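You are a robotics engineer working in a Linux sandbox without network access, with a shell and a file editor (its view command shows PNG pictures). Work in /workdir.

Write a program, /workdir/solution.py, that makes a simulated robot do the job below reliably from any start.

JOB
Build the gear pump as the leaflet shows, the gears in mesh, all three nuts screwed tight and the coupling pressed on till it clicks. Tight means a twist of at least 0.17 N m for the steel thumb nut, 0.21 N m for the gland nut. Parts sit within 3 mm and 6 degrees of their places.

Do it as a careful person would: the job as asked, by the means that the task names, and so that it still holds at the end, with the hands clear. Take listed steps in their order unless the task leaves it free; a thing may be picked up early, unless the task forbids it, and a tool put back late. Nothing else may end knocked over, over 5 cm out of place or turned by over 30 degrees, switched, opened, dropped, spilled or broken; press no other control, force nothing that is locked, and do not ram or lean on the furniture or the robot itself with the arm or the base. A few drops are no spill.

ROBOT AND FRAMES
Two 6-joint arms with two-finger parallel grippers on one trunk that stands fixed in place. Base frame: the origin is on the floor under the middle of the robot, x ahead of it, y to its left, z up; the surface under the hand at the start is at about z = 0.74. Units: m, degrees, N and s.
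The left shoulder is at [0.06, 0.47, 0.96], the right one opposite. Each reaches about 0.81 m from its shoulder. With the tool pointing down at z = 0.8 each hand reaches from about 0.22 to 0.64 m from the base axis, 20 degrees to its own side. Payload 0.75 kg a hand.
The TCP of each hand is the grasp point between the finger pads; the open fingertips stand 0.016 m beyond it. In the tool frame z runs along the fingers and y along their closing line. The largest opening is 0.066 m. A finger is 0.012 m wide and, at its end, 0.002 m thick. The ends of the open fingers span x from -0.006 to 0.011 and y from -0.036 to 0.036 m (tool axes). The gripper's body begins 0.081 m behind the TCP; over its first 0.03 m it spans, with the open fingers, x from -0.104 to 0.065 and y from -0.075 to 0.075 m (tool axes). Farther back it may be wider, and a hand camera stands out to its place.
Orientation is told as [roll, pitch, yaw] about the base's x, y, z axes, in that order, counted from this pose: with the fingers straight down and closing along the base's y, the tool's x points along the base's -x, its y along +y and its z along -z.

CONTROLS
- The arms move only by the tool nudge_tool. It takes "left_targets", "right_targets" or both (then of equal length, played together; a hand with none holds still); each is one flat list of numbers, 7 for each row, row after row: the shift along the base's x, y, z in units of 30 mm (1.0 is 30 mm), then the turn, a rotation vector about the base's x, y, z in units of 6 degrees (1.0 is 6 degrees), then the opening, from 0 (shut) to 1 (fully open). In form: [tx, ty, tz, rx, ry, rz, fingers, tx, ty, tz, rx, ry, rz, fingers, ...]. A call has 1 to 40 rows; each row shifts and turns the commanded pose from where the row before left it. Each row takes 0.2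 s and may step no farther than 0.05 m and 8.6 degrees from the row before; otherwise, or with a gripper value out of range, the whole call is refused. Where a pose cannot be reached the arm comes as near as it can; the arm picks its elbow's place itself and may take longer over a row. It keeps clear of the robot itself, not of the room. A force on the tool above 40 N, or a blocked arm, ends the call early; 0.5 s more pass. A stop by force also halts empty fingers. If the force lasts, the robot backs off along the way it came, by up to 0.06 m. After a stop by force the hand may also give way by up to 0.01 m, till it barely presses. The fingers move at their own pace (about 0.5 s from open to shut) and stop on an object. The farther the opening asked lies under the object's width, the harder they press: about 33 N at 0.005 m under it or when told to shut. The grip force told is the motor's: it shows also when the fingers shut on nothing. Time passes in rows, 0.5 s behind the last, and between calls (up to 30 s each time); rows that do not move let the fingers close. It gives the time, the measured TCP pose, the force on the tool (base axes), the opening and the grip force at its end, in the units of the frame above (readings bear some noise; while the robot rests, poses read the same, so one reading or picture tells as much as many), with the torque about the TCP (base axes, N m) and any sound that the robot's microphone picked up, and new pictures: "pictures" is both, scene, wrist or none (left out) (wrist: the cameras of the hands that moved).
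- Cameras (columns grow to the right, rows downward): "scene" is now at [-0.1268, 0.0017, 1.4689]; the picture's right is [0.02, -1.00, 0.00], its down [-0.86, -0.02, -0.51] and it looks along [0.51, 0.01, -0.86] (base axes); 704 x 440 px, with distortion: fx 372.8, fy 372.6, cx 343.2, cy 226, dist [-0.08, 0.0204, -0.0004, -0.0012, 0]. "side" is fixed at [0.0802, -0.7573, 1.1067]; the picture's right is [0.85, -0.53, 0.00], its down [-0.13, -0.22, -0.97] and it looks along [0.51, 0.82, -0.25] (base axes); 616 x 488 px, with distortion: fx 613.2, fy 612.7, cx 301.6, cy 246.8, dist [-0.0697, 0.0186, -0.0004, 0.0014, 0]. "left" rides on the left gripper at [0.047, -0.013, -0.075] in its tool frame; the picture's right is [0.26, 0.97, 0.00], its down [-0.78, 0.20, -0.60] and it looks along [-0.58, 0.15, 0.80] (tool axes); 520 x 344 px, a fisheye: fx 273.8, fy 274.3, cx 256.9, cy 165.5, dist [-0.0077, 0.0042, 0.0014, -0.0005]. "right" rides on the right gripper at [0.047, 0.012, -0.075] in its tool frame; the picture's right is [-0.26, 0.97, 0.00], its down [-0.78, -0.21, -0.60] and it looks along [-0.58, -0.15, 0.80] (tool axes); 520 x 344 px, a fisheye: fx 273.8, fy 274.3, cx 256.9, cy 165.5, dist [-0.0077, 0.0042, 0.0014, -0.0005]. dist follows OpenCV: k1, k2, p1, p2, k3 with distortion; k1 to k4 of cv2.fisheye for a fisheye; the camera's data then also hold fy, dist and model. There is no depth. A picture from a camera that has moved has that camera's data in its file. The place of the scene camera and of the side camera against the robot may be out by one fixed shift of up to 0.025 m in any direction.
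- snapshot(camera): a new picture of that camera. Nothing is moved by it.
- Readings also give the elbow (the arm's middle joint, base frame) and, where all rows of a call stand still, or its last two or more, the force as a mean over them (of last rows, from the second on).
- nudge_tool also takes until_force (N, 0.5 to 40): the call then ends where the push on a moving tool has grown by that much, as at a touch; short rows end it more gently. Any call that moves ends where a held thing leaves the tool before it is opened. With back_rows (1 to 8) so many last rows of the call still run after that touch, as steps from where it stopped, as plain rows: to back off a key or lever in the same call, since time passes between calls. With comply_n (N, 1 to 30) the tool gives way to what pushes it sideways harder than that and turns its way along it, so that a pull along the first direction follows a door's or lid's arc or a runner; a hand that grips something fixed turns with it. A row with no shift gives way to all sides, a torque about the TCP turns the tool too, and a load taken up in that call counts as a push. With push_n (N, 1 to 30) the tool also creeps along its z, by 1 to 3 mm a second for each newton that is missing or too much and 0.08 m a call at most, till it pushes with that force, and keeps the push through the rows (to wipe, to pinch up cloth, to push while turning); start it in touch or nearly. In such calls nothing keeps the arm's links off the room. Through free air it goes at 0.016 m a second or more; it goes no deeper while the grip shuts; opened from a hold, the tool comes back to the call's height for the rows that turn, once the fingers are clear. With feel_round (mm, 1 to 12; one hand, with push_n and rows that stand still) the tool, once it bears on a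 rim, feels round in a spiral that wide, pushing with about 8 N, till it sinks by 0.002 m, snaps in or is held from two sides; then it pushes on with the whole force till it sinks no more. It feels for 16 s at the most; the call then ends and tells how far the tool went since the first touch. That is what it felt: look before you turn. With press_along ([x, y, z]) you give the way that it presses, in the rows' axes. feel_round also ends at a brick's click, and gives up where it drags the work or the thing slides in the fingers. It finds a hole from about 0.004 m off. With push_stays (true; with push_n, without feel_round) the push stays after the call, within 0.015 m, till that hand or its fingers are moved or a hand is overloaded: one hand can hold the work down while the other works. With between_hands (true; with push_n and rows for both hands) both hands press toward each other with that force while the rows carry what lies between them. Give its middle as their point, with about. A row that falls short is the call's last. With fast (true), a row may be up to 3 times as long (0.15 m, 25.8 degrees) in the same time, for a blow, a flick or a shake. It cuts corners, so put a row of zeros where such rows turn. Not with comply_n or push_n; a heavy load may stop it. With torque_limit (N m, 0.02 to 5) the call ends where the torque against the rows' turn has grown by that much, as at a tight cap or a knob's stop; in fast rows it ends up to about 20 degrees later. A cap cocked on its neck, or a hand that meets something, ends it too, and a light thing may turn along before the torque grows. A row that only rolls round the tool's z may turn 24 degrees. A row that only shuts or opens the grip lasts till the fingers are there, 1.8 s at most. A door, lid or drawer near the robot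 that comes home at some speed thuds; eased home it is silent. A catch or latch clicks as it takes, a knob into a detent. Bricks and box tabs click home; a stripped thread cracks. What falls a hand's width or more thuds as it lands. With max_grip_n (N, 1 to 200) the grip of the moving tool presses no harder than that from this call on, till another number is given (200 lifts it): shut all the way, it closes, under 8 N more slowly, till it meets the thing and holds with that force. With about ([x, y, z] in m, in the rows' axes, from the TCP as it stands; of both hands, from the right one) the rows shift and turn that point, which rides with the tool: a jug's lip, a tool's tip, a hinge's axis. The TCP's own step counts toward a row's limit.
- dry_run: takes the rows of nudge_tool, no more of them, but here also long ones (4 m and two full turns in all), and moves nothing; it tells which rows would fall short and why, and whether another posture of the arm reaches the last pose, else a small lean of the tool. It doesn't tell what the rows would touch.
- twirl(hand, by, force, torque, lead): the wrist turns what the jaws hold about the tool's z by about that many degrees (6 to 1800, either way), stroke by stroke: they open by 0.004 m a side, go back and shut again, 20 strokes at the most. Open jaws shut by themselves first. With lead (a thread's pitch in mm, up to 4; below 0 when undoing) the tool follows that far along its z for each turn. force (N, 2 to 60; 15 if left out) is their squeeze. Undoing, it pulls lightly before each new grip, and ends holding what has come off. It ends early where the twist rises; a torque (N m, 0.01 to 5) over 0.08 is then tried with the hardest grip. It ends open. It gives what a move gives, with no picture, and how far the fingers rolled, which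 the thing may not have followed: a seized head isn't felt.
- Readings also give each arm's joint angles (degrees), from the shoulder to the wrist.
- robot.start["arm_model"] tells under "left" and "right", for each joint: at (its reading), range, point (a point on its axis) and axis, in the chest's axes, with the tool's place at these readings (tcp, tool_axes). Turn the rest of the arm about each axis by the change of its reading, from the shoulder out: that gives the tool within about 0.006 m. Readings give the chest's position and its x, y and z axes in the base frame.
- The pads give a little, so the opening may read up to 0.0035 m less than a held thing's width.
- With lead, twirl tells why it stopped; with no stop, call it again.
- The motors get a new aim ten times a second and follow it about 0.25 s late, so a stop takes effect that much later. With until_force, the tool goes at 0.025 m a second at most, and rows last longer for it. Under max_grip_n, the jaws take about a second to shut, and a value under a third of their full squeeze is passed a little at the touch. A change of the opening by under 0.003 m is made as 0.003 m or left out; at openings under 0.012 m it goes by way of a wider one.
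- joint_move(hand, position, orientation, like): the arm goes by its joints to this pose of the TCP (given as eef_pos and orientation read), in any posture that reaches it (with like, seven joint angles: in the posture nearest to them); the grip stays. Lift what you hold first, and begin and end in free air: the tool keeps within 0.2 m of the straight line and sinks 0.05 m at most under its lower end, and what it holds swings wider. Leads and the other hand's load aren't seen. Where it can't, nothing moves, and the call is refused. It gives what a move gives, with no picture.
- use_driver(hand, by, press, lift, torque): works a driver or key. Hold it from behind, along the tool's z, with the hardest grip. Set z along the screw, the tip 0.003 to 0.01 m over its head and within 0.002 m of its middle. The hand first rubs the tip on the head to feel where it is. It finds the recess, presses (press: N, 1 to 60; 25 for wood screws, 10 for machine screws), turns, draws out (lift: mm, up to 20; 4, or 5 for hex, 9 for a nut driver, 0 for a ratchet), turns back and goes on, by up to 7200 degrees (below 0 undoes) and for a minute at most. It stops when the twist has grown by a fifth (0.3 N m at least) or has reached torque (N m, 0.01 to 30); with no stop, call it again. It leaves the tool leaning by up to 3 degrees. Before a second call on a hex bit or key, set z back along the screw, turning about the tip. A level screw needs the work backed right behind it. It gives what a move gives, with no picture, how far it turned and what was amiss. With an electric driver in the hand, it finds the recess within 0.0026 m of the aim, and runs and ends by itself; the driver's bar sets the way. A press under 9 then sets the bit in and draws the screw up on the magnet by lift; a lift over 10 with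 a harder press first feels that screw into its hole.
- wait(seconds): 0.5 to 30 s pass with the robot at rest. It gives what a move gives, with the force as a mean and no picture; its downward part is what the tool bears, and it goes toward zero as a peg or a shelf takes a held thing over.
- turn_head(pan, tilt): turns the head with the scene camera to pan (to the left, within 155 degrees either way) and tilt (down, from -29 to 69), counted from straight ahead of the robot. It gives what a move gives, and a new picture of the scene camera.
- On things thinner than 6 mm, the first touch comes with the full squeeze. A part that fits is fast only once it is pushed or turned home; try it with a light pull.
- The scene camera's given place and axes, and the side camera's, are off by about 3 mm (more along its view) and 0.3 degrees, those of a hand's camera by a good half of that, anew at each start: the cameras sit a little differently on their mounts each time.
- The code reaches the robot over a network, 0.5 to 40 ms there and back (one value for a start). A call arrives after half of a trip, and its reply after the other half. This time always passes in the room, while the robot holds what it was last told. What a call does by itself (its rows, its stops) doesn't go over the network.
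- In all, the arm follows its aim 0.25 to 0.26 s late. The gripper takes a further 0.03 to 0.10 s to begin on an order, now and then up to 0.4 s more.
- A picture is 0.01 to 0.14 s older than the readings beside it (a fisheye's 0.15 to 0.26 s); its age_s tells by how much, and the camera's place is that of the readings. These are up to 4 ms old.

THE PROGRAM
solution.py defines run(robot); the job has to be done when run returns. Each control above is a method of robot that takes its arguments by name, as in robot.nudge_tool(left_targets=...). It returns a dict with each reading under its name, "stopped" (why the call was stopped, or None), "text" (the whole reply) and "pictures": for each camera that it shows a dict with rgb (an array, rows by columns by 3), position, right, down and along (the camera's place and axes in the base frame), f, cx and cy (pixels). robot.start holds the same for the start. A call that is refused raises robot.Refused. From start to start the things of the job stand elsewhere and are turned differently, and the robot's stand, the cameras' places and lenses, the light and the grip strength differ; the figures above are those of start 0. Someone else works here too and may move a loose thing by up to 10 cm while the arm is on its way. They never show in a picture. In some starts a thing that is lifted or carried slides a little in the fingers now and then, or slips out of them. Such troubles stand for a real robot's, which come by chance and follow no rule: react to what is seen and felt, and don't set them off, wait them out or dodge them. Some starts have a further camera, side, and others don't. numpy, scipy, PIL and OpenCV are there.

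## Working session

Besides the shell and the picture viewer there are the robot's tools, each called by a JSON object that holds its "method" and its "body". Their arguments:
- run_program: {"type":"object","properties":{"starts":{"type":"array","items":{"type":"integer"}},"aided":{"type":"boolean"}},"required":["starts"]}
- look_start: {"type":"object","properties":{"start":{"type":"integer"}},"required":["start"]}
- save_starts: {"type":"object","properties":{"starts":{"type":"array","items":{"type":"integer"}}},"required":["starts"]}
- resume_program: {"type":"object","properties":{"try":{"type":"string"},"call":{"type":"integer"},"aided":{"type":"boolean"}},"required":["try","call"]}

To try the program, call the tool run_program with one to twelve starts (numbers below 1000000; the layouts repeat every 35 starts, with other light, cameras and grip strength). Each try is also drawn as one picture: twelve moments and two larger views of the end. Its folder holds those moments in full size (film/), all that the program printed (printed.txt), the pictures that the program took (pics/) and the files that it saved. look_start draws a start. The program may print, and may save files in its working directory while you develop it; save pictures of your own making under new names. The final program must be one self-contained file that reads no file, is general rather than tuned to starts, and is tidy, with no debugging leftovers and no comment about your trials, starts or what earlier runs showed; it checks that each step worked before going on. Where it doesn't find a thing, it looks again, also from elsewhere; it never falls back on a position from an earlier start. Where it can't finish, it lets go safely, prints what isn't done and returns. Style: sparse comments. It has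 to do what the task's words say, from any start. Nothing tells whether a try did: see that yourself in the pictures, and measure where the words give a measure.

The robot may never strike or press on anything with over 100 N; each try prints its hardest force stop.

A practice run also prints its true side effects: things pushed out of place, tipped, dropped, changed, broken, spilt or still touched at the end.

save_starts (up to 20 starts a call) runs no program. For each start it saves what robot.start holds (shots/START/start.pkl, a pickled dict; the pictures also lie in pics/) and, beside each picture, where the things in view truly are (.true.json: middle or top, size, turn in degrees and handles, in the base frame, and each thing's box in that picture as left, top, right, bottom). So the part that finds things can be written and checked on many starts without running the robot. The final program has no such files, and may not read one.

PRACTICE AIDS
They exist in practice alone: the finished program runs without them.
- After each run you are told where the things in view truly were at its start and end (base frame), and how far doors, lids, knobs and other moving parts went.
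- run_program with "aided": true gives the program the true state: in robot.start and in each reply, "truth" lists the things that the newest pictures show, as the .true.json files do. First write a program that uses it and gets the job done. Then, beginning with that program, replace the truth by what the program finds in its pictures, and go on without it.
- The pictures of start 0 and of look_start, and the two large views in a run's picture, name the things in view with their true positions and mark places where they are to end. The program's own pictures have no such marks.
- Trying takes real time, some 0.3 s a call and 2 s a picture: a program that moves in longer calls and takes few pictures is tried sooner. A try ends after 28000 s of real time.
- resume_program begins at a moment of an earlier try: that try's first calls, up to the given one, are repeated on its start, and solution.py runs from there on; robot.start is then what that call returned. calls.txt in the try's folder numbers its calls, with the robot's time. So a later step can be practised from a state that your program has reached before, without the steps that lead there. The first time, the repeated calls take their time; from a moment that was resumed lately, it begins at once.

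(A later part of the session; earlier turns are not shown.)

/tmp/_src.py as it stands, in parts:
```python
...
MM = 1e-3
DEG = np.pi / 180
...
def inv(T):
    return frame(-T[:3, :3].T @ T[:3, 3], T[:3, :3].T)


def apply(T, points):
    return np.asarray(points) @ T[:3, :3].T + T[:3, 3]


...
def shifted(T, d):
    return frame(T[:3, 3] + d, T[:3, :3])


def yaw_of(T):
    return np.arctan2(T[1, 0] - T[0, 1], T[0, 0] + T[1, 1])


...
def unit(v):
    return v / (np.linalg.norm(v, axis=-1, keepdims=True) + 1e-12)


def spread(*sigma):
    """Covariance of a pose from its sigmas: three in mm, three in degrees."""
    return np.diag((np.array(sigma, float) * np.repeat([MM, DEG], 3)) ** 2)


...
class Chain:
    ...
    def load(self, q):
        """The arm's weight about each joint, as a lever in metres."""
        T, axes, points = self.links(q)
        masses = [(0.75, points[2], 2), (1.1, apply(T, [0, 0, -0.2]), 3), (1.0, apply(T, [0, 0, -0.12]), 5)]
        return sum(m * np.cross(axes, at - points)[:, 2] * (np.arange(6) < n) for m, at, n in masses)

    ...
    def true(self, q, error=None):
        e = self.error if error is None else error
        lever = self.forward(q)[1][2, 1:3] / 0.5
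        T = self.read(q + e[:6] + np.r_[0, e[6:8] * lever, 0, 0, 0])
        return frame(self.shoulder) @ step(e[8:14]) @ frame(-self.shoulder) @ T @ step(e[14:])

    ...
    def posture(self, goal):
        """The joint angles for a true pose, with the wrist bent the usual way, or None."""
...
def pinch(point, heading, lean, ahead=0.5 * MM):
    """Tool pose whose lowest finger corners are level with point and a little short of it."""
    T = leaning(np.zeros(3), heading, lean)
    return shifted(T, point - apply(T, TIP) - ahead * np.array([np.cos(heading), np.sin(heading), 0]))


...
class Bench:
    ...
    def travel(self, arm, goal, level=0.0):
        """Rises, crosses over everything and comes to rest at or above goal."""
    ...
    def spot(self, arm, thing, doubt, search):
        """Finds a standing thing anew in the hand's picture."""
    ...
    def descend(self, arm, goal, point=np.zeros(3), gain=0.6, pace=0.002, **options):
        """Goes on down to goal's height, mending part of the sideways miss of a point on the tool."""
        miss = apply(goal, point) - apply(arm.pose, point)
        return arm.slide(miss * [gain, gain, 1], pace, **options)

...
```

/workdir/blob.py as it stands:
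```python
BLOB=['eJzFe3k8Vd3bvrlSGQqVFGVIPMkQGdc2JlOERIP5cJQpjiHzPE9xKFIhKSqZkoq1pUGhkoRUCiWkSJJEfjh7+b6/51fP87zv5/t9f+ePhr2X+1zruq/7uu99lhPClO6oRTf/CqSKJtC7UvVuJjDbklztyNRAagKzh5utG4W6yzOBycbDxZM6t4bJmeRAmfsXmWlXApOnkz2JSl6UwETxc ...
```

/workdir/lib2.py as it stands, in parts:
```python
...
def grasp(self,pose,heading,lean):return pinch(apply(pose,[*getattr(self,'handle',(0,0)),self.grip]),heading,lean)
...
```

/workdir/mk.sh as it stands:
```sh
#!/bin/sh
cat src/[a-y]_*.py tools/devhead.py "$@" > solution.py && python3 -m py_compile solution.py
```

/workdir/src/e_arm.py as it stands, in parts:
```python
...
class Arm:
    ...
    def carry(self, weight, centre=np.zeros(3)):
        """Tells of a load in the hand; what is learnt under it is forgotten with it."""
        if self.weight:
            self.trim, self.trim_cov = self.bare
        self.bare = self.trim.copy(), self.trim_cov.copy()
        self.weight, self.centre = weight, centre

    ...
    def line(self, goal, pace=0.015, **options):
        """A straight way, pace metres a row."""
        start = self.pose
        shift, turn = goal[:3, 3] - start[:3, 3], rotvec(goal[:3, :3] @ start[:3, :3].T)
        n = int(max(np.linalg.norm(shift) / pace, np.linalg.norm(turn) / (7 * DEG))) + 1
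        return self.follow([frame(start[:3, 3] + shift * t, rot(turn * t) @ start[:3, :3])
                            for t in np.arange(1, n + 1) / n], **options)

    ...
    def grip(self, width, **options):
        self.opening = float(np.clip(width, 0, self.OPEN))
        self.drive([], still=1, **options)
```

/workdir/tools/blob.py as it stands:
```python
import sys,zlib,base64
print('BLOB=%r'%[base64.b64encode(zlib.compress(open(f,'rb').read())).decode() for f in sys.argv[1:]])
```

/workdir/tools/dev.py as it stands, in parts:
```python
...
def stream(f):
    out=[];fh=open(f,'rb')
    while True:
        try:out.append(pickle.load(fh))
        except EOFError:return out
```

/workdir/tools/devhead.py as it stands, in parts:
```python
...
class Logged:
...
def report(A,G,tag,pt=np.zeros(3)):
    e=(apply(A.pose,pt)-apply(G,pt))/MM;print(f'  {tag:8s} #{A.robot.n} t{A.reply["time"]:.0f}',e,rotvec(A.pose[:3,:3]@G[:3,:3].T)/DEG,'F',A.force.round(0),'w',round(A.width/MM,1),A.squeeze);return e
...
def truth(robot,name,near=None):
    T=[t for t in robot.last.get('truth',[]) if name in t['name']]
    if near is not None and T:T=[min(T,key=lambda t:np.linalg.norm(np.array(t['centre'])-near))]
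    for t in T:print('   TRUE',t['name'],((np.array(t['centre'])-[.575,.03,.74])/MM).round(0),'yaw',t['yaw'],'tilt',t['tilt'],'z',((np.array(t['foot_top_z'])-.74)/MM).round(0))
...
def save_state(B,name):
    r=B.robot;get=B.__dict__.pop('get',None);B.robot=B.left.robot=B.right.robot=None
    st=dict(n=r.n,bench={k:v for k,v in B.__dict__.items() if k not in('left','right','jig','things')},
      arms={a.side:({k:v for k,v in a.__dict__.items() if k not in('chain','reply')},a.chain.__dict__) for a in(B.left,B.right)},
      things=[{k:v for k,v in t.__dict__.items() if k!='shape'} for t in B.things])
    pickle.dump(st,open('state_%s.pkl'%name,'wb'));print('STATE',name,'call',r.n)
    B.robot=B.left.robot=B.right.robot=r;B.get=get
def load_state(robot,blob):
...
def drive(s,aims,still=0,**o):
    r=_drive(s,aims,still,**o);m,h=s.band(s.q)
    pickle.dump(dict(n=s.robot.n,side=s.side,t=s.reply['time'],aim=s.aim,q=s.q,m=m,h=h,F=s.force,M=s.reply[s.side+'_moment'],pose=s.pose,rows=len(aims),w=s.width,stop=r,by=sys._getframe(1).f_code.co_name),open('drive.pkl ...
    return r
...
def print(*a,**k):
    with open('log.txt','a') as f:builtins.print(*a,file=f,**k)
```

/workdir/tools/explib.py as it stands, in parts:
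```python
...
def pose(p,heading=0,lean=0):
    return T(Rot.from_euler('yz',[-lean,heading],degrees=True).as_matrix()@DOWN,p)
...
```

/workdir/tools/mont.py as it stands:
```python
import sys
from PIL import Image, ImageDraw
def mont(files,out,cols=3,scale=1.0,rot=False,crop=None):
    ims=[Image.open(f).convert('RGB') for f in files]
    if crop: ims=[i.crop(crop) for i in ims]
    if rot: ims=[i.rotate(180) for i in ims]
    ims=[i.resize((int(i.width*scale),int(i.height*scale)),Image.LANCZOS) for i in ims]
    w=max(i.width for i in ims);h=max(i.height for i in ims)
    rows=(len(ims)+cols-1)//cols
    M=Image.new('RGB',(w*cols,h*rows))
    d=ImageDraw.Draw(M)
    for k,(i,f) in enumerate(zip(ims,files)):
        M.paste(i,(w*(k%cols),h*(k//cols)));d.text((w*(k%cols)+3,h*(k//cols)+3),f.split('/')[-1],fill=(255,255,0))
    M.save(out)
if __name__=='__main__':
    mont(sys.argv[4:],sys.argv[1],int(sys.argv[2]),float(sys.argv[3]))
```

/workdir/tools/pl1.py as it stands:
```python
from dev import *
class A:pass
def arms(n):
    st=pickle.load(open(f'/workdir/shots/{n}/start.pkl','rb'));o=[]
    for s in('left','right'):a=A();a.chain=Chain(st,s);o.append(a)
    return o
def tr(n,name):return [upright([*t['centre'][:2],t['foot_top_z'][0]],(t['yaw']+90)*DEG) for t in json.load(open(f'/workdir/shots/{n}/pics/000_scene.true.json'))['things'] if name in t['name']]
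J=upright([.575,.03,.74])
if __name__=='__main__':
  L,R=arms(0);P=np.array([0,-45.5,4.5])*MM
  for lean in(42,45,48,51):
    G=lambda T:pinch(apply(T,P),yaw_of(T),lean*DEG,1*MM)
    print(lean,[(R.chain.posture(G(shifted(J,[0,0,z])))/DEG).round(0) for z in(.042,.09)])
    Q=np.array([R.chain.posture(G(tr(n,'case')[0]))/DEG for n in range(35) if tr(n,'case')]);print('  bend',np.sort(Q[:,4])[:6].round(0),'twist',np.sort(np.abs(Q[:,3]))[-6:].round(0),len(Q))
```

View /workdir/start0/pics/000_scene.png

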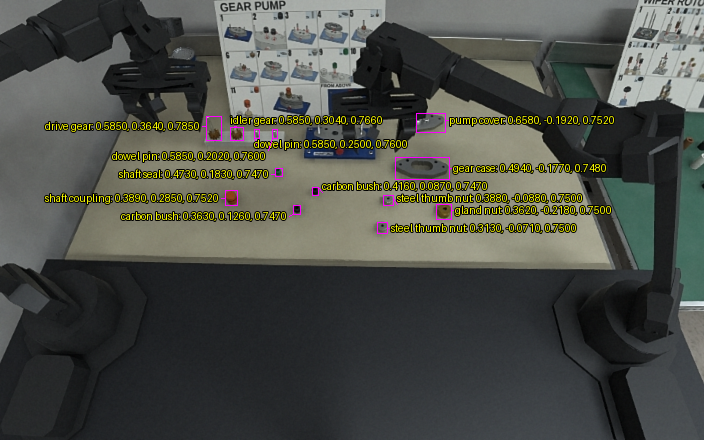

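```bash
cd /workdir/tools; cat > pl2.py <<'E'
from pl1 import *
L,R=arms(0)
P=np.array([0,12.5,12])*MM
for lean in (42,45,48,52):
  for h in (35,45,55):
    G=lambda T:pinch(apply(T,P),yaw_of(T)+h*DEG,lean*DEG)
    q=[R.chain.posture(G(shifted(J,[0,0,z]))) for z in(.058,.14)]
    print(lean,h,[None if a is None else (a/DEG).round(0) for a in q])
for n in range(35):
    t=tr(n,'cover')
    if not t:print(n,'hidden');continue
    T=t[0];G=pinch(apply(T,P),yaw_of(T)+45*DEG,45*DEG);q=R.chain.posture(G)
    print(n,T[:2,3].round(3),round(yaw_of(T)/DEG),'r',np.linalg.norm(T[:2,3]-R.chain.shoulder[:2]).round(3),None if q is None else (q/DEG).round(0))
E
python3 pl2.py; python3 - <<'E'
import json
d=json.load(open('/workdir/shots/0/pics/000_scene.true.json'))
for t in d['things']:print(t)
print({k:v for k,v in d.items() if k!='things'})
E
```

```text
42 35 [array([ 47.,  65.,  37., -13.,  38.,  20.]), array([ 47.,  61.,  29., -11.,  50.,  16.])]
42 45 [array([45., 64., 39.,  0., 36., -0.]), array([45., 59., 32.,  0., 47., -0.])]
42 55 [array([ 43.,  65.,  37.,  14.,  38., -20.]), array([ 43.,  61.,  28.,  11.,  50., -16.])]
45 35 [array([ 47.,  62.,  43., -17.,  32.,  23.]), array([ 47.,  57.,  38., -13.,  42.,  19.])]
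45 45 [array([45., 61., 45.,  0., 29., -0.]), array([45., 56., 40.,  0., 39., -0.])]
45 55 [array([ 42.,  62.,  43.,  17.,  32., -24.]), array([ 42.,  57.,  38.,  13.,  42., -19.])]
48 35 [array([ 48.,  60.,  48., -22.,  26.,  28.]), array([ 48.,  54.,  44., -16.,  35.,  22.])]
48 45 [array([45., 60., 50.,  0., 23., -0.]), array([45., 53., 46.,  0., 33., -0.])]
48 55 [array([ 42.,  60.,  48.,  22.,  26., -29.]), array([ 42.,  54.,  44.,  17.,  35., -22.])]
52 35 [array([ 48.,  59.,  54., -32.,  19.,  39.]), array([ 48.,  52.,  51., -22.,  27.,  28.])]
52 45 [array([45., 58., 55.,  1., 15., -1.]), array([45., 51., 53.,  0., 24., -0.])]
52 55 [array([ 42.,  59.,  54.,  33.,  19., -40.]), array([ 42.,  52.,  51.,  23.,  28., -28.])]
0 [ 0.66 -0.19] 13 r 0.66 [ 18.  58.  63.  55.  34. -80.]
1 [ 0.64 -0.19] 5 r 0.645 [ 20.  54.  73.  60.  24. -80.]
2 [ 0.65 -0.18] 4 r 0.656 [ 21.  55.  69.  56.  24. -74.]
3 [ 0.66 -0.12] -4 r 0.696 [ 28.  62.  56.  27.  20. -35.]
4 [ 0.62 -0.22] 9 r 0.619 [ 17.  51.  80.  68.  27. -93.]
5 [ 0.65 -0.17] 10 r 0.665 [ 21.  58.  63.  53.  30. -75.]
6 [ 0.65 -0.21] 12 r 0.645 [ 17.  56.  69.  59.  32. -85.]
7 [ 0.66 -0.13] 8 r 0.686 [ 25.  62.  56.  45.  28. -62.]
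8 [ 0.63 -0.19] 18 r 0.632 [ 18.  54.  71.  61.  35. -91.]
9 [ 0.66 -0.12] -27 r 0.695 [ 34.  63.  53. -31.  23.  40.]
10 [ 0.67 -0.14] -7 r 0.699 [ 27.  62.  54.  23.  20. -29.]
11 [ 0.69 -0.14] -12 r 0.708 [ 27.  65.  50.  11.  21. -14.]
12 [ 0.64 -0.14] -16 r 0.668 [30. 56. 68. -5. 11.  5.]
13 [ 0.65 -0.17] 20 r 0.663 [ 19.  61.  58.  53.  40. -82.]
14 [ 0.66 -0.18] -37 r 0.662 [ 31.  57.  66. -49.  21.  64.]
15 [ 0.63 -0.17] -37 r 0.642 [ 34.  54.  73. -58.  21.  76.]
16 [ 0.64 -0.16] -31 r 0.655 [ 33.  55.  70. -50.  18.  62.]
17 [ 0.65 -0.17] -12 r 0.657 [ 26.  54.  73.  29.  10. -34.]
18 [ 0.66 -0.09] -28 r 0.707 [ 37.  67.  45. -31.  28.  42.]
19 [ 0.61 -0.13] 2 r 0.648 [ 28.  53.  74.  56.  16. -69.]
20 [ 0.68 -0.18] 13 r 0.684 [ 18.  64.  51.  48.  38. -72.]
21 [ 0.63 -0.14] -36 r 0.656 [ 36.  57.  67. -53.  24.  71.]
22 [ 0.69 -0.2 ] 3 r 0.683 [ 18.  61.  57.  46.  29. -65.]
23 [ 0.62 -0.14] 23 r 0.649 [ 22.  58.  64.  56.  38. -86.]
24 [ 0.61 -0.14] -34 r 0.643 [ 37.  54.  72. -58.  21.  75.]
25 [ 0.61 -0.23] -15 r 0.599 [  23.   45.   91.  104.    5. -110.]
26 [ 0.64 -0.2 ] -8 r 0.636 [ 22.  51.  79.  60.  12. -70.]
27 [ 0.65 -0.18] -29 r 0.656 [ 29.  55.  71. -43.  14.  52.]
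28 [ 0.64 -0.21] 1 r 0.634 [ 19.  52.  78.  65.  21. -83.]
29 [ 0.61 -0.19] 12 r 0.62 [ 20.  51.  79.  67.  28. -93.]
30 [ 0.64 -0.13] -39 r 0.672 [ 37.  61.  58. -48.  30.  67.]
31 [ 0.69 -0.19] 0 r 0.688 [ 20.  62.  56.  43.  26. -58.]
32 [ 0.64 -0.13] -41 r 0.67 [ 38.  61.  57. -49.  32.  70.]
33 [ 0.67 -0.1 ] -21 r 0.71 [ 34.  66.  47. -17.  24.  23.]
34 [ 0.66 -0.1 ] -34 r 0.705 [ 37.  68.  43. -35.  32.  49.]
{'name': 'dowel pin', 'centre': [0.585, 0.25, 0.76], 'size': [0.008, 0.008, 0.037], 'yaw': -90.0, 'tilt': 0, 'foot_top_z': [0.742, 0.779], 'box': [254, 129, 259, 138]}
{'name': 'dowel pin', 'centre': [0.585, 0.202, 0.76], 'size': [0.008, 0.008, 0.037], 'yaw': -90.0, 'tilt': 0, 'foot_top_z': [0.742, 0.779], 'box': [272, 129, 277, 138]}
{'name': 'carbon bush', 'centre': [0.416, 0.087, 0.747], 'size': [0.016, 0.015, 0.014], 'yaw': -119.0, 'tilt': 0, 'foot_top_z': [0.74, 0.754], 'box': [312, 187, 318, 195]}
{'name': 'carbon bush', 'centre': [0.363, 0.126, 0.747], 'size': [0.016, 0.015, 0.014], 'yaw': -54.0, 'tilt': 0, 'foot_top_z': [0.74, 0.754], 'box': [293, 205, 300, 214]}
{'name': 'gear case', 'centre': [0.494, -0.177, 0.748], 'size': [0.134, 0.056, 0.016], 'yaw': -93.0, 'tilt': 0, 'foot_top_z': [0.74, 0.756], 'box': [395, 157, 449, 179]}
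{'name': 'drive gear', 'centre': [0.585, 0.364, 0.785], 'size': [0.03, 0.028, 0.082], 'yaw': -79.0, 'tilt': 0, 'foot_top_z': [0.744, 0.826], 'box': [206, 116, 221, 140]}
{'name': 'idler gear', 'centre': [0.585, 0.304, 0.766], 'size': [0.03, 0.028, 0.044], 'yaw': -79.0, 'tilt': 0, 'foot_top_z': [0.744, 0.787], 'box': [230, 127, 243, 140]}
{'name': 'pump cover', 'centre': [0.658, -0.192, 0.752], 'size': [0.134, 0.056, 0.024], 'yaw': -77.0, 'tilt': 0, 'foot_top_z': [0.74, 0.764], 'box': [416, 113, 445, 132]}
{'name': 'shaft seal', 'centre': [0.473, 0.183, 0.747], 'size': [0.015, 0.014, 0.014], 'yaw': -88.0, 'tilt': 0, 'foot_top_z': [0.74, 0.754], 'box': [275, 168, 282, 176]}
{'name': 'steel thumb nut', 'centre': [0.388, -0.088, 0.75], 'size': [0.022, 0.022, 0.02], 'yaw': -84.0, 'tilt': 0, 'foot_top_z': [0.74, 0.76], 'box': [383, 195, 393, 205]}
{'name': 'steel thumb nut', 'centre': [0.313, -0.071, 0.75], 'size': [0.022, 0.022, 0.02], 'yaw': -68.0, 'tilt': 0, 'foot_top_z': [0.74, 0.76], 'box': [377, 222, 387, 233]}
{'name': 'gland nut', 'centre': [0.362, -0.218, 0.75], 'size': [0.03, 0.03, 0.02], 'yaw': -69.0, 'tilt': 0, 'foot_top_z': [0.74, 0.76], 'box': [436, 204, 451, 219]}
{'name': 'shaft coupling', 'centre': [0.389, 0.285, 0.752], 'size': [0.025, 0.025, 0.024], 'yaw': -64.0, 'tilt': 0, 'foot_top_z': [0.74, 0.764], 'box': [225, 190, 237, 205]}
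{'time_s': 0.0}
```

```bash
cd /workdir/tools; ls ../runs; cat > dl.py <<'E'
from dev import *
run=sys.argv[1];a=int(sys.argv[2]) if len(sys.argv)>2 else 0;b=int(sys.argv[3]) if len(sys.argv)>3 else 10**9
for d in stream(f'/workdir/runs/{run}/drive.pkl'):
    if a<=d['n']<=b:print(d['n'],d['side'][0],d['by'][:5],d['rows'],'p',((d['pose'][:3,3]-[.575,.03,.74])/MM).round(0),'q',(d['q'][:3]/DEG).round(1),'lead',((d['aim']-d['q'])/DEG).round(2),'band',(d['m'][1]/DEG).round(2),(d['h'][1]/DEG).round(2),'F',d['F'].round(0),d['stop'] or '')
E
python3 dl.py 031_start0 | head -50
```

```text
003_start4
004_start0
005_start0
006_start0
007_start0
007_start1
007_start2
007_start3
008_start1
009_start0
009_start1
010_start0
010_start1
011_start0
011_start1
011_start2
012_start1
013_start1
014_start1
014_start2
015_start0
015_start1
016_start0
016_start1
017_start0
017_start1
017_start2
018_start2
019_start0
019_start2
020_start0
020_start2
021_start2
022_start2
023_start0
023_start2
023_start3
024_start0
025_start0
026_start0
027_start0
028_start0
029_start0
030_start0
031_start0
032_start2
033_start0
153 r track 10 p [-118. -214.  149.] q [35.7 22.1 94.1] lead [-0.31 -2.15  0.36  0.18  0.04 -0.16] band -0.96 0.7 F [ 8.  7. -2.] 
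154 r look 0 p [-119. -215.  149.] q [35.6 22.1 94.2] lead [-0.22 -2.11  0.34  0.08 -0.24 -0.19] band -1.0 0.75 F [ 6.  5. -3.] 
155 r track 10 p [ -89. -254.  149.] q [ 40.8  18.7 111.1] lead [ 0.18 -1.65  0.2  -1.24 -0.23  1.07] band -0.9 0.7 F [ 7.  7. -4.] 
156 r track 7 p [ -90. -254.   62.] q [ 40.9  30.7 113.2] lead [ 0.2  -0.26 -0.1  -0.5   0.32  0.38] band -0.94 0.72 F [0. 2. 3.] 
157 r look 0 p [ -90. -254.   62.] q [ 40.9  30.7 113.3] lead [ 0.19 -0.27 -0.18  0.01  0.33  0.06] band -0.97 0.67 F [1. 1. 3.] 
158 r track 5 p [ -88. -255.   40.] q [ 40.7  34.3 112.7] lead [ 0.19 -0.05 -0.88 -0.48  0.6   0.43] band -0.98 0.68 F [-5. -4.  4.] 
159 r look 0 p [ -88. -255.   40.] q [ 40.7  34.3 112.7] lead [ 0.17 -0.08 -0.85 -0.48  0.55  0.43] band -0.96 0.69 F [-4. -4.  4.] 
160 r slide 5 p [ -87. -254.   23.] q [ 40.8  37.3 111.8] lead [ 0.21  0.17 -0.8  -0.55  0.41  0.09] band -0.98 0.69 F [-5. -4.  8.] 
161 r look 0 p [ -87. -254.   23.] q [ 40.8  37.4 111.8] lead [ 0.21  0.15 -0.79 -0.48  0.41  0.06] band -0.98 0.69 F [-6. -5.  7.] 
162 r grip 0 p [ -85. -253.   23.] q [ 40.8  37.5 111.6] lead [ 0.21  0.05 -0.55 -0.05  0.17 -0.61] band -0.98 0.7 F [-5. -4.  8.] 
163 r look 0 p [ -85. -253.   23.] q [ 40.8  37.5 111.6] lead [ 0.21  0.03 -0.54 -0.05  0.17 -0.61] band -0.98 0.7 F [-6. -5.  8.] 
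164 r track 6 p [ -86. -254.   43.] q [ 40.8  34.2 112.1] lead [-0.14 -2.51 -0.21 -1.01  0.07  1.49] band -1.62 0.89 F [  6.   5. -15.] 
165 r track 6 p [ -86. -254.   83.] q [ 40.8  28.  112.6] lead [-0.03 -2.45 -0.42  0.33  0.49  0.22] band -1.64 0.88 F [  7.   6. -13.] 
166 r look 0 p [ -86. -254.   84.] q [ 40.7  27.9 112.7] lead [ 0.03 -2.34 -0.52  0.32  0.5   0.3 ] band -1.6 0.88 F [  8.   7. -13.] 
167 r track 4 p [ -88. -255.  151.] q [ 40.7  18.4 111.6] lead [-0.08 -1.95 -1.67 -0.05  0.33  0.82] band -1.57 0.86 F [  1.   0. -12.] 
168 r track 11 p [ -8. -53. 148.] q [47.3 53.5 45.5] lead [ 0.02 -1.22 -1.08 -0.48 -0.52  1.1 ] band -2.15 1.2 F [-10.  -9.  -4.] 
169 r track 2 p [ -7. -53. 135.] q [47.3 54.3 46.6] lead [-0.06 -1.16 -0.02 -0.67 -1.06  1.35] band -2.24 1.19 F [-0.  0. -2.] 
170 r look 0 p [ -7. -54. 135.] q [47.3 54.3 46.6] lead [-0.06 -1.17 -0.07 -0.61 -1.01  1.32] band -2.15 1.19 F [-1. -0. -1.] 
171 r track 4 p [ -5. -54. 122.] q [46.9 55.3 47. ] lead [ 0.02 -0.83 -0.79 -0.4  -0.38  1.07] band -2.16 1.19 F [ 0.  0. -1.] 
172 r look 0 p [ -5. -54. 119.] q [46.9 55.3 47.3] lead [ 0.03 -0.88 -1.06 -0.41 -0.15  1.05] band -2.13 1.19 F [ 1.  2. -2.] 
173 r track 4 p [ -4. -53. 109.] q [47.  56.7 46.6] lead [ 0.15 -1.15 -0.98 -0.42 -0.83  1.07] band -2.14 1.2 F [-7. -7. -2.] 
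174 r track 4 p [ -4. -51. 105.] q [47.1 56.9 47.2] lead [ 0.11 -0.48 -1.25  0.25 -0.05  0.75] band -2.16 1.2 F [3. 4. 1.] 
175 r slide 5 p [ -3. -51. 105.] q [47.1 57.1 46.9] lead [ 0.17 -0.16 -1.85  0.44  0.27  0.56] band -2.16 1.2 F [-14. -13.   2.] 
176 r slide 5 p [ -3. -49. 101.] q [47.2 58.  45.8] lead [ 0.17 -0.47 -1.84  0.43  0.44  0.35] band -2.17 1.2 F [-11. -13.  -2.] 
177 r track 7 p [ -3. -47.  98.] q [48.1 62.3 37.5] lead [ 0.09 -0.63 -2.26 -0.22  0.52  0.11] band -2.19 1.21 F [-11. -13.  -3.] 
178 r track 4 p [ -2. -48.  93.] q [47.9 62.3 38.5] lead [-0.13 -3.46 -0.42 -0.13 -0.62  0.92] band -2.19 1.21 F [ 20.  22. -10.] 
179 r track 6 p [ -3. -48.  85.] q [47.9 62.8 39.1] lead [-0.08 -0.75 -1.   -0.25 -0.31  0.97] band -2.19 1.21 F [-10. -13.   0.] 
180 r track 6 p [ -2. -48.  77.] q [47.9 63.2 39.9] lead [-0.05 -0.63 -1.05 -0.23 -0.15  0.75] band -2.19 1.21 F [ 1.  2. -0.] 
181 r track 6 p [ -2. -47.  68.] q [47.9 64.2 39.8] lead [-0.09 -0.58 -1.78 -0.04 -0.26  0.53] band -2.19 1.21 F [-6. -8.  1.] 
182 r grip 0 p [  0. -43.  73.] q [47.9 64.2 39.1] lead [-0.11 -0.58 -1.05 -0.02  0.24 -0.26] band -2.2 1.22 F [-5. -5.  1.] 
183 r track 6 p [  2. -44.  97.] q [47.9 62.  39.1] lead [-0.03 -1.84 -1.43  0.53  0.6  -0.83] band -1.45 0.94 F [16. 16. -5.] 
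184 r track 4 p [  1. -45. 127.] q [47.9 59.6 38. ] lead [-0.07 -1.92 -1.77  0.09  0.2  -0.57] band -1.43 0.93 F [ 1.  2. -4.] 
185 r look 0 p [  1. -45. 128.] q [47.9 59.6 37.9] lead [-0.08 -1.91 -1.71  0.12  0.15 -0.57] band -1.43 0.93 F [ 1.  1. -5.] 
186 r track 2 p [  1. -45. 149.] q [47.9 58.5 35.9] lead [-0.05 -2.26 -1.36  0.01  0.33 -0.28] band -1.43 0.93 F [ 2.  2. -4.] 
187 r track 22 p [-274. -451.  261.] q [ 10.5 -20.2 121.2] lead [ 0.12 -0.71 -0.01  0.07  0.29  0.28] band -0.43 0.43 F [6. 2. 1.] 
```

```bash
cd /workdir/tools; python3 dl.py 030_start0 | tail -42; echo; python3 dl.py 029_start0 | tail -22
```

```text
195 l track 2 p [ -4.  50. 108.] q [42.2 49.6 58.1] lead [-0.01 -4.34 -0.32 -0.32 -0.67  1.04] band -2.11 1.23 F [ 22. -20. -13.] 
196 l track 1 p [ -3.  50. 109.] q [42.2 49.6 58.1] lead [-0.03 -4.32 -0.37 -0.34 -0.95  1.09] band -2.56 1.57 F [ 13. -12. -13.] 
197 l slide 2 p [ -2.  50. 110.] q [42.2 49.6 58. ] lead [-0.   -3.8  -0.56 -0.17 -1.    1.04] band -2.57 1.57 F [ 10.  -8. -11.] 
198 l slide 3 p [ -2.  48. 111.] q [42.2 49.5 58. ] lead [ 0.07 -3.38 -0.34 -0.55 -0.99  1.28] band -2.57 1.57 F [ 15. -14.  -9.] 
199 l slide 6 p [ -2.  48. 107.] q [42.2 49.5 59.3] lead [ 0.08 -2.79 -0.31 -0.63 -0.89  1.23] band -2.57 1.56 F [ 14. -13.  -7.] 
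200 l slide 4 p [ -3.  49. 103.] q [42.2 49.4 60.2] lead [ 0.03 -2.51 -0.27 -0.68 -0.95  1.29] band -2.56 1.56 F [10. -8. -6.] 
201 l slide 5 p [ -2.  48. 104.] q [42.2 49.4 60. ] lead [-0.01 -1.85 -1.2  -0.43 -0.43  0.93] band -2.56 1.56 F [-7.  7. -6.] 
202 l slide 3 p [  0.  47. 108.] q [42.1 49.4 59.3] lead [ 0.02 -1.53 -1.05 -0.5  -0.58  0.97] band -2.57 1.57 F [-10.   9.  -5.] 
203 l track 3 p [ -5.  52. 108.] q [42.2 49.4 58.7] lead [ 0.08 -4.87 -1.62  0.02 -0.11  0.43] band -2.56 1.56 F [ 14. -12. -19.] 
204 l track 2 p [  0.  47. 119.] q [42.2 49.4 56.9] lead [ 0.01 -3.   -0.06 -0.59 -1.12  1.18] band -3.05 1.8 F [ 1. -2. -6.] 
205 l slide 7 p [ -3.  49. 106.] q [42.2 49.3 59.7] lead [ 0.01 -2.94 -0.22 -0.5  -0.92  1.12] band -3.13 1.82 F [ 13. -13.  -8.] 
206 l slide 4 p [ -2.  49. 105.] q [42.2 49.3 60.1] lead [ 0.01 -2.45 -0.25 -0.53 -0.92  1.13] band -3.13 1.82 F [ 10. -10.  -7.] 
207 l slide 3 p [ -2.  49. 104.] q [42.2 49.3 60.4] lead [ 0.   -2.21 -0.07 -0.51 -0.95  1.2 ] band -3.13 1.82 F [ 8. -8. -5.] 
208 l slide 4 p [ -2.  49. 104.] q [42.2 49.3 60.5] lead [-0.02 -1.66 -1.   -0.33 -0.59  0.94] band -3.13 1.82 F [ 1. -1. -4.] 
209 l slide 4 p [ -1.  48. 106.] q [42.2 49.3 60.1] lead [-0.06 -1.12 -1.56 -0.18 -0.33  0.67] band -3.13 1.82 F [-11.  10.  -4.] 
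210 l track 3 p [ -7.  53. 104.] q [42.2 49.3 59.5] lead [-0.01 -5.58 -2.27  0.33  0.48  0.47] band -3.12 1.82 F [ 22. -21. -20.] 
211 l track 3 p [ -7.  53. 104.] q [42.2 49.2 59.5] lead [0. 0. 0. 0. 0. 0.] band -3.73 2.09 F [-6.  5. -0.] stopped in row 2 (left hand): the force on the tool passed its limit at 40 N (the readings are from after the stop); the commanded pose is now the measured one
212 l slide 3 p [ -5.  51. 105.] q [42.2 50.2 57.5] lead [-0.01  0.42 -0.45 -0.   -0.3  -0.05] band -3.74 2.1 F [-14.  12.  -0.] 
213 l slide 3 p [ -2.  50. 104.] q [42.2 50.8 56.6] lead [ 0.03  0.81 -0.38 -0.07 -0.49  0.1 ] band -3.75 2.1 F [-12.  11.   4.] 
214 l slide 3 p [-2. 48. 99.] q [42.2 51.4 56.4] lead [ 0.03  0.68 -0.23 -0.13 -0.4   0.06] band -3.75 2.1 F [-4.  4.  1.] 
215 l track 5 p [ -2.  48. 102.] q [42.2 51.4 55.7] lead [0. 0. 0. 0. 0. 0.] band -3.76 2.11 F [-3.  3. -2.] stopped in row 6 (left hand): the force on the tool passed its limit at 40 N (the readings are from after the stop); the commanded pose is now the measured one
216 l track 4 p [  1.  47. 105.] q [42.1 51.4 55.2] lead [0. 0. 0. 0. 0. 0.] band -3.76 2.11 F [-2.  1. -2.] stopped in row 5 (left hand): the force on the tool passed its limit at 40 N (the readings are from after the stop); the commanded pose is now the measured one
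217 l track 3 p [  1.  48. 104.] q [42.2 51.3 55.6] lead [0. 0. 0. 0. 0. 0.] band -3.76 2.11 F [-5.  4. -2.] stopped in row 4 (left hand): the force on the tool passed its limit at 40 N (the readings are from after the stop); the commanded pose is now the measured one
218 l slide 2 p [  1.  48. 104.] q [42.2 51.4 55.6] lead [ 0.11 -0.59  1.35 -0.37 -0.72  0.49] band -3.76 2.11 F [10. -9.  0.] 
219 l slide 3 p [  0.  48. 104.] q [42.2 50.8 57. ] lead [ 0.16 -0.06  1.05 -0.11 -0.2   0.55] band -3.75 2.1 F [ 13. -12.   4.] 
220 l slide 3 p [  0.  48. 105.] q [42.2 50.4 57.8] lead [ 0.21  0.27  1.21 -0.06 -0.17  0.76] band -3.75 2.1 F [ 12. -12.   5.] 
221 l slide 3 p [  0.  48. 104.] q [42.3 50.2 58.4] lead [ 0.27  0.5   1.6  -0.1  -0.39  0.94] band -3.75 2.1 F [10. -8.  8.] 
222 l track 4 p [  2.  47. 115.] q [42.2 50.  56.5] lead [0. 0. 0. 0. 0. 0.] band -3.76 2.11 F [ 2. -1. -1.] stopped in row 5 (left hand): the force on the tool passed its limit at 40 N (the readings are from after the stop); the commanded pose is now the measured one
223 l track 3 p [  1.  46. 115.] q [42.4 50.1 56.4] lead [0. 0. 0. 0. 0. 0.] band -3.76 2.1 F [-2.  4. -2.] stopped in row 4 (left hand): the force on the tool passed its limit at 40 N (the readings are from after the stop); the commanded pose is now the measured one
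224 l slide 6 p [ -3.  49. 100.] q [42.4 50.  59.6] lead [-0.01 -0.17 -0.9   0.53  1.21 -0.17] band -3.74 2.1 F [ 15. -12.  -4.] 
225 l slide 1 p [-3. 49. 99.] q [42.4 50.  59.8] lead [-0.02 -0.23 -1.02  0.72  1.47 -0.21] band -3.74 2.1 F [ 17. -14.  -4.] 
226 l track 5 p [  1.  45. 113.] q [42.3 49.9 57.2] lead [-0.16 -3.61 -1.43  0.57  0.82 -0.18] band -3.75 2.1 F [ 13. -11. -16.] 
227 l track 3 p [  0.  46. 112.] q [42.2 49.9 57.3] lead [0. 0. 0. 0. 0. 0.] band -3.75 2.1 F [-3.  4. -3.] stopped in row 3 (left hand): the force on the tool passed its limit at 40 N (the readings are from after the stop); the commanded pose is now the measured one
228 l track 3 p [  0.  46. 112.] q [42.2 49.9 57.4] lead [0. 0. 0. 0. 0. 0.] band -3.75 2.1 F [-2.  1. -2.] stopped in row 4 (left hand): the force on the tool passed its limit at 40 N (the readings are from after the stop); the commanded pose is now the measured one
229 l slide 4 p [ -2.  49. 101.] q [42.1 50.  59.3] lead [ 0.04 -0.48  0.07 -0.19  0.23  0.61] band -3.74 2.1 F [ 5. -4. -4.] 
230 l slide 1 p [ -2.  49. 100.] q [42.1 49.9 59.6] lead [ 0.03 -0.45 -0.02 -0.04  0.38  0.51] band -3.74 2.1 F [ 6. -5. -4.] 
231 l track 5 p [  3.  45. 116.] q [42.2 49.9 56.7] lead [ 0.04 -1.44 -1.    0.66  0.58 -0.16] band -3.76 2.11 F [-4.  4. -9.] 
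232 l track 3 p [  2.  46. 117.] q [42.2 49.9 56.5] lead [0. 0. 0. 0. 0. 0.] band -3.76 2.1 F [ 1. -0. -3.] stopped in row 3 (left hand): the force on the tool passed its limit at 40 N (the readings are from after the stop); the commanded pose is now the measured one
233 l track 4 p [  2.  43. 120.] q [42.3 49.8 56.1] lead [0. 0. 0. 0. 0. 0.] band -3.76 2.11 F [ 0. -0. -3.] stopped in row 5 (left hand): the force on the tool passed its limit at 40 N (the readings are from after the stop); the commanded pose is now the measured one
234 l slide 8 p [ -2.  49. 100.] q [42.1 49.9 59.9] lead [ 0.03 -0.57  0.02  0.03  0.14  0.39] band -3.74 2.1 F [11. -9. -3.] 
235 l slide 1 p [ -2.  49. 100.] q [42.1 49.8 60. ] lead [ 0.03 -0.64  0.13 -0.    0.15  0.43] band -3.74 2.1 F [10. -9. -4.] 
236 l track 5 p [  2.  46. 116.] q [42.1 49.8 56.7] lead [ 0.03 -1.37 -0.97  0.27  0.09 -0.15] band -3.76 2.1 F [-3.  4. -9.] 

191 r track 3 p [  2. -45. 128.] q [46.6 57.5 41.4] lead [0. 0. 0. 0. 0. 0.] band -2.55 1.48 F [-3. -3. -3.] stopped in row 3 (right hand): the force on the tool passed its limit at 40 N (the readings are from after the stop); the commanded pose is now the measured one
192 r track 6 p [  0. -46. 120.] q [46.6 57.5 42.8] lead [-0.05 -0.92  0.31 -0.03 -0.08  0.27] band -2.55 1.48 F [-0. -2. -5.] 
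193 r slide 8 p [ -3. -50. 103.] q [46.6 57.5 46. ] lead [-0.11 -1.36  0.7   0.11 -0.51  0.45] band -2.5 1.44 F [10. 12. -5.] 
194 r slide 2 p [ -2. -50. 102.] q [46.6 57.5 46.3] lead [-0.07 -1.19  0.72  0.06 -0.53  0.6 ] band -2.5 1.44 F [10. 11. -5.] 
195 r slide 6 p [ -2. -49. 105.] q [46.6 57.5 45.9] lead [-0.11 -0.14 -0.77  0.44 -0.04 -0.03] band -2.51 1.44 F [-12. -13.  -5.] 
196 r slide 4 p [  1. -46. 108.] q [46.6 58.4 43.6] lead [-0.13 -0.36  0.19  0.18 -0.35  0.09] band -2.52 1.45 F [-14. -16.  -3.] 
197 r track 4 p [ -1. -49. 106.] q [46.6 58.6 43.1] lead [0. 0. 0. 0. 0. 0.] band -2.52 1.45 F [-2. -1. -2.] stopped in row 4 (right hand): the force on the tool passed its limit at 40 N (the readings are from after the stop); the commanded pose is now the measured one
198 r track 3 p [ -3. -50. 105.] q [46.7 58.5 43.2] lead [0. 0. 0. 0. 0. 0.] band -2.51 1.44 F [ 8.  7. -0.] stopped in row 3 (right hand): the force on the tool passed its limit at 40 N (the readings are from after the stop); the commanded pose is now the measured one
199 r slide 1 p [ -3. -50. 105.] q [46.7 58.5 43.2] lead [ 0.    0.15 -0.12  0.02 -0.01  0.11] band -2.51 1.44 F [6. 7. 0.] 
200 r slide 3 p [ -2. -49. 103.] q [46.7 58.8 43.2] lead [ 0.03  0.33 -0.03 -0.05 -0.03  0.43] band -2.51 1.45 F [-1. -2. -0.] 
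201 r slide 5 p [ -2. -49.  95.] q [46.6 59.9 42.1] lead [ 0.04  0.23 -0.87 -0.19  0.24  0.11] band -2.52 1.45 F [-13. -14.  -3.] 
202 r track 6 p [ -2. -48. 102.] q [46.6 59.9 40.7] lead [0. 0. 0. 0. 0. 0.] band -2.52 1.45 F [-1.  0. -3.] stopped in row 6 (right hand): the force on the tool passed its limit at 40 N (the readings are from after the stop); the commanded pose is now the measured one
203 r track 4 p [ -2. -49. 101.] q [46.7 59.9 41.1] lead [0. 0. 0. 0. 0. 0.] band -2.52 1.45 F [ 2.  2. -3.] stopped in row 4 (right hand): the force on the tool passed its limit at 40 N (the readings are from after the stop); the commanded pose is now the measured one
204 r track 4 p [ -2. -49.  99.] q [46.6 59.9 41.5] lead [0. 0. 0. 0. 0. 0.] band -2.52 1.45 F [ 8.  7. -2.] stopped in row 4 (right hand): the force on the tool passed its limit at 40 N (the readings are from after the stop); the commanded pose is now the measured one
205 r slide 1 p [ -2. -49.  98.] q [46.6 59.9 41.5] lead [-0.02 -0.07  0.31 -0.02 -0.23  0.15] band -2.52 1.45 F [ 7.  6. -1.] 
206 r slide 1 p [ -2. -49.  98.] q [46.6 59.9 41.5] lead [-0.02 -0.29  0.38  0.02 -0.09  0.08] band -2.52 1.45 F [ 5.  5. -2.] 
207 r track 5 p [ -2. -49. 101.] q [46.6 59.9 41.1] lead [0. 0. 0. 0. 0. 0.] band -2.52 1.45 F [ 4.  4. -2.] stopped in row 5 (right hand): the force on the tool passed its limit at 40 N (the readings are from after the stop); the commanded pose is now the measured one
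208 r track 4 p [ -2. -49. 103.] q [46.7 59.8 40.5] lead [0. 0. 0. 0. 0. 0.] band -2.52 1.45 F [ 1.  1. -2.] stopped in row 4 (right hand): the force on the tool passed its limit at 40 N (the readings are from after the stop); the commanded pose is now the measured one
209 r track 3 p [ -2. -49. 102.] q [46.7 59.9 40.8] lead [0. 0. 0. 0. 0. 0.] band -2.52 1.45 F [ 0. -1. -4.] stopped in row 3 (right hand): the force on the tool passed its limit at 40 N (the readings are from after the stop); the commanded pose is now the measured one
210 r slide 1 p [ -2. -49.  98.] q [46.8 59.8 41.8] lead [-0.07 -0.   -0.77  0.7   0.93 -0.31] band -2.52 1.45 F [17. 18. -3.] 
211 r slide 1 p [ -2. -49.  98.] q [46.7 59.8 41.9] lead [-0.07 -0.2  -0.76  0.75  1.13 -0.4 ] band -2.52 1.45 F [14. 14. -7.] 
212 r track 5 p [ -2. -49.  98.] q [46.8 59.7 42.3] lead [0. 0. 0. 0. 0. 0.] band -2.52 1.45 F [ 8.  8. -1.] stopped in row 3 (right hand): the force on the tool passed its limit at 40 N (the readings are from after the stop); the commanded pose is now the measured one
```

```bash
cd /workdir; cat > exp21.py <<'E'
def take_cover(B,A,th,rel=45,lean=45):
    th.handle=(0,.0125);th.grip=12*MM;lean*=DEG
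    def G(z=0):return shifted(th.grasp(th.pose,yaw_of(th.pose)+rel*DEG,lean),[0,0,z*MM])
    A.opening=.04
    B.travel(A,G());A.line(shifted(G(70),-G()[:3,2]*[.03,.03,0]),.02);B.spot(A,th,spread(4,4,.7,.2,.2,3),20)
    A.line(G(40));A.line(G(22),.005);B.spot(A,th,spread(1,1,.7,.2,.2,1),6)
    B.descend(A,G(),pace=.004);report(A,G(),'down');B.spot(A,th,spread(1,1,.7,.2,.2,1),0)
    A.grip(0);report(A,G(),'shut');B.spot(A,th,spread(2,2,.7,.2,.2,2),8);return inv(A.pose)@th.pose
def run(robot):
    robot=Logged(robot);B=load_state(robot,BLOB);L,R=B.left,B.right;QUIET[0]=0
    th=B.get('cover')[0];A=R
    held=take_cover(B,R,th);save_state(B,'grip');print('held',held.tolist())
    z0=A.pose[2,3]
    def st(tag):print(tag,robot.n,'z',((A.pose[2,3]-z0)/MM).round(1),'r',np.linalg.norm((A.pose@held)[:2,3]-A.chain.shoulder[:2]).round(3),(A.q/DEG).round(1),((A.aim-A.q)/DEG).round(2),A.force)
    A.carry(3.5,apply(held,[0,0,.008]))
    for k in range(4):
        A.line(shifted(A.pose,[0,0,.008]),.004,free=False);st('lift')
    th.pose=A.pose@held;B.spot(A,th,spread(1,1,1,2,2,1),8);truth(robot,'cover')
    inward=unit((A.chain.shoulder-A.pose[:3,3])*[1,1,0])
    for k in range(4):
        A.line(shifted(A.pose,inward*.02),.005,free=False);st('in')
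    for k in range(3):
        A.line(shifted(A.pose,[0,0,.02]),.005,free=False);st('lift')
    th.pose=A.pose@held;B.spot(A,th,spread(1,1,1,2,2,1),8);truth(robot,'cover')
E
python3 tools/blob.py runs/033_start0/state_gears.pkl > blob.py; ./mk.sh blob.py lib1.py lib2.py exp21.py; python3 tools/mock.py 0; tail -20 /tmp/mock/log.txt
```

```text
   fit pump cover [ 0.35  0.8   0.17 -0.03  0.01  0.68] 0.05 22 pic 2
  down     #258 t11 [ 0.16 -0.27  0.23] [ 0.07 -0.05  0.  ] F [ 0. -0. -1.] w 40.0 0.1
   fit pump cover [ 0.55 -0.16  0.28  0.05 -0.   -0.85] 0.05 22 pic 3
  shut     #260 t12 [ 0.16 -0.27  0.23] [ 0.07 -0.05  0.  ] F [ 0. -0. -1.] w 7.0 0.1
   fit pump cover [ 1.16 -0.97 -0.23  0.02  0.01 -1.46] 0.05 20 pic 4
STATE grip call 261
held [[-0.49915539482972576, -0.4992858355121074, -0.7082072763459568, 0.023168177721366034], [-0.7071581877094688, 0.7070553685668769, -5.776000389591109e-05, -0.008558355644641469], [0.5007705955503382, 0.5007857428459156, -0.7060045682532259, 0.018818797928302433], [0.0, 0.0, 0.0, 1.0]]
lift 262 z 17.5 r 0.663 [ 17.   56.7  63.   55.4  34.9 -76.5] [-0.02 -2.32 -0.13  0.14  0.11  0.1 ] [ 0.3 -0.4 -1. ]
lift 263 z 35.2 r 0.667 [ 17.   55.1  63.   54.6  35.3 -75.5] [-0.02 -2.32 -0.14  0.15  0.11  0.1 ] [ 0.3 -0.4 -1. ]
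lift 264 z 52.4 r 0.669 [ 17.   53.4  63.   53.6  35.7 -74.4] [-0.02 -2.32 -0.25  0.15  0.1   0.1 ] [ 0.3 -0.4 -1. ]
lift 265 z 69.0 r 0.671 [ 17.   51.8  63.   52.7  36.2 -73.3] [-0.02 -2.32 -0.73  0.15  0.09  0.1 ] [ 0.3 -0.4 -1. ]
   fit pump cover [ 0.68 -0.04  1.16 -0.53  1.08  0.08] 0.07 27 pic 5
in 267 z 78.5 r 0.654 [ 16.7  47.1  70.8  57.4  34.  -79.3] [-0.11 -2.24 -0.14  0.35 -0.19 -0.1 ] [ 0.3 -0.4 -1. ]
in 268 z 87.5 r 0.637 [ 16.4  42.8  77.7  62.2  32.4 -85.1] [-0.11 -2.17 -0.13  0.34 -0.17 -0.1 ] [ 0.3 -0.4 -1. ]
in 269 z 95.9 r 0.619 [ 16.   38.7  84.1  66.8  31.3 -90.8] [-0.11 -2.09 -0.13  0.34 -0.15 -0.1 ] [ 0.3 -0.4 -1. ]
in 270 z 103.9 r 0.601 [ 15.6  34.9  89.9  71.4  30.6 -96.4] [-0.11 -2.01 -0.12  0.33 -0.13 -0.1 ] [ 0.3 -0.4 -1. ]
lift 271 z 133.0 r 0.604 [ 15.6  32.1  88.9  67.1  31.6 -91.4] [-0.03 -2.   -0.73  0.14  0.15  0.1 ] [ 0.3 -0.4 -1. ]
lift 272 z 162.3 r 0.607 [ 15.6  29.6  87.6  62.9  32.8 -86.6] [-0.03 -1.99 -0.74  0.15  0.12  0.1 ] [ 0.3 -0.4 -1. ]
lift 273 z 191.8 r 0.609 [ 15.6  27.2  85.8  58.9  34.3 -81.9] [-0.03 -1.98 -0.76  0.16  0.1   0.1 ] [ 0.3 -0.4 -1. ]
   fit pump cover [ 0.42 -0.05  0.68  1.   -0.26 -0.41] 0.05 20 pic 6
```

{"method": "resume_program", "body": {"try": "033_start0", "call": 251, "aided": true}}

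```text
start 0: the program ran to its end; ended at 395 s after 23 calls; force stops 0; side effects: gp cover is still touched; picture: runs/034_start0/film.png
truly, at the start (base frame, m): dowel pin middle [0.585, 0.25, 0.76], turned -90.0 degrees; dowel pin middle [0.585, 0.202, 0.76], turned -90.0 degrees; carbon bush middle [0.416, 0.087, 0.747], turned -119.0 degrees; carbon bush middle [0.363, 0.126, 0.747], turned -54.0 degrees; gear case middle [0.494, -0.177, 0.748], turned -93.0 degrees; drive gear middle [0.585, 0.364, 0.785], turned -79.0 degrees; idler gear middle [0.585, 0.304, 0.766], turned -79.0 degrees; pump cover middle [0.658, -0.192, 0.752], turned -77.0 degrees; shaft seal middle [0.473, 0.183, 0.747], turned -88.0 degrees; steel thumb nut middle [0.388, -0.088, 0.75], turned -84.0 degrees; steel thumb nut middle [0.313, -0.071, 0.75], turned -68.0 degrees; gland nut middle [0.362, -0.218, 0.75], turned -69.0 degrees; shaft coupling middle [0.389, 0.285, 0.752], turned -64.0 degrees
truly, at the end (base frame, m): dowel pin middle [0.589, -0.006, 0.786], turned -146.0 degrees; dowel pin middle [0.589, 0.066, 0.786], turned -61.0 degrees; gear case middle [0.575, 0.03, 0.79], turned -90.0 degrees; drive gear middle [0.575, 0.043, 0.811], turned -158.0 degrees; idler gear middle [0.575, 0.018, 0.792], turned -149.0 degrees; pump cover middle [0.575, -0.231, 0.798], turned -77.0 degrees; shaft seal middle [0.473, 0.183, 0.747], turned -88.0 degrees; steel thumb nut middle [0.388, -0.088, 0.75], turned -84.0 degrees; steel thumb nut middle [0.313, -0.071, 0.75], turned -68.0 degrees; gland nut middle [0.362, -0.218, 0.75], turned -69.0 degrees; shaft coupling middle [0.389, 0.285, 0.752], turned -64.0 degrees; gear pump leaflet middle [0.759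, 0.129, 0.873], turned -86.0 degrees
```

```bash
cd /workdir; cat runs/034_start0/log.txt; python3 tools/mont.py pics/m.png 3 0.6 runs/034_start0/dbg/*.jpg
```

```text
   fit pump cover [ 0.16  0.73  0.61  0.06 -0.12  0.03] 0.79 188 pic 1
   fit pump cover [ 0.15 -0.19  0.46 -0.03 -0.03 -0.15] 0.65 276 pic 2
  down     #258 t375 [ 1.92 -0.95 -0.17] [-0.16 -0.26  0.31] F [-12.  -4.   4.] w 39.7 0.0
   fit pump cover [ 0.25 -0.18  0.03 -0.01  0.02 -0.02] 0.54 244 pic 3
  shut     #260 t377 [2.42 0.6  0.22] [-0.07 -0.63  0.25] F [-3. -1.  3.] w 21.7 32.9
   fit pump cover [ 1.43 -0.64 -0.23 -0.01  0.04 -2.23] 0.56 239 pic 4
STATE grip call 261
held [[-0.47085609112201615, -0.5239805406774078, -0.709745682934897, 0.024434779357954572], [-0.7373434005851452, 0.6754513375184529, -0.009497381642671002, -0.00825084243755414], [0.4843751140044603, 0.5188543954096814, -0.7043939702305935, 0.017961900288781807], [0.0, 0.0, 0.0, 1.0]]
lift 262 z 0.1 r 0.659 [ 17.1  58.6  62.2  54.9  34.9 -76.4] [-0.02 -3.82 -0.12  0.36 -0.07  0.11] [ 17.5   6.3 -15.4]
lift 263 z 0.6 r 0.657 [ 17.1  58.3  62.3  53.7  35.6 -75.3] [-0.   -3.7  -0.22  0.54 -0.17 -0.05] [ 18.4   5.6 -16.2]
lift 264 z 0.9 r 0.654 [ 17.   58.   62.4  52.5  36.3 -74.2] [-0.02 -3.7  -0.23  0.57 -0.22 -0.08] [ 20.6   6.3 -16.2]
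lift 265 z 1.1 r 0.65 [ 17.1  57.5  62.9  51.3  36.9 -73. ] [-0.07 -3.47 -0.64  0.63 -0.08 -0.15] [  4.    1.4 -11.9]
   fit pump cover [ 0.18  0.41  0.26  1.06 -1.13 -0.12] 0.64 277 pic 5
   TRUE pump cover [  74. -227.   13.] yaw -79.0 tilt 2 z [ 0. 26.]
in 267 z 0.6 r 0.629 [ 16.9  53.6  71.4  56.4  34.1 -79.6] [-0.3  -2.73 -0.86  0.07  0.27  0.64] [ 15.6   5.3 -12.4]
in 268 z 0.3 r 0.61 [ 16.6  50.5  78.1  61.2  32.3 -86.1] [-0.21 -3.01  0.05  0.54 -0.19  0.31] [ 14.4   4.4 -12.7]
in 269 z -0.2 r 0.592 [ 16.2  47.8  84.1  66.1  31.1 -92.4] [-0.07 -2.99  0.16  0.55 -0.35  0.02] [ 12.6   3.7 -11.8]
in 270 z -0.3 r 0.572 [ 15.8  45.   90.2  71.7  30.1 -99.1] [-0.16 -2.67 -0.28 -0.11 -0.12  0.39] [ 12.2   3.4 -10.2]
lift 271 z 15.3 r 0.571 [ 15.8  42.9  90.5  68.1  30.9 -95. ] [-0.06 -3.12 -0.15  0.11  0.18  0.17] [ 10.4   3.3 -14. ]
lift 272 z 31.0 r 0.569 [ 15.8  40.7  90.7  64.4  32.  -90.7] [-0.06 -2.98 -0.36  0.24  0.05 -0.06] [ 10.3   2.9 -13.2]
lift 273 z 45.7 r 0.567 [ 15.8  38.8  90.7  61.2  33.1 -86.9] [-0.02 -3.12 -0.8  -0.07  0.31  0.36] [  5.4   1.6 -12.2]
   fit pump cover [ 0.71  0.47  0.02  1.46 -2.13  0.21] 0.71 307 pic 6
   TRUE pump cover [   0. -261.   58.] yaw -77.0 tilt 1 z [46. 71.]
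```

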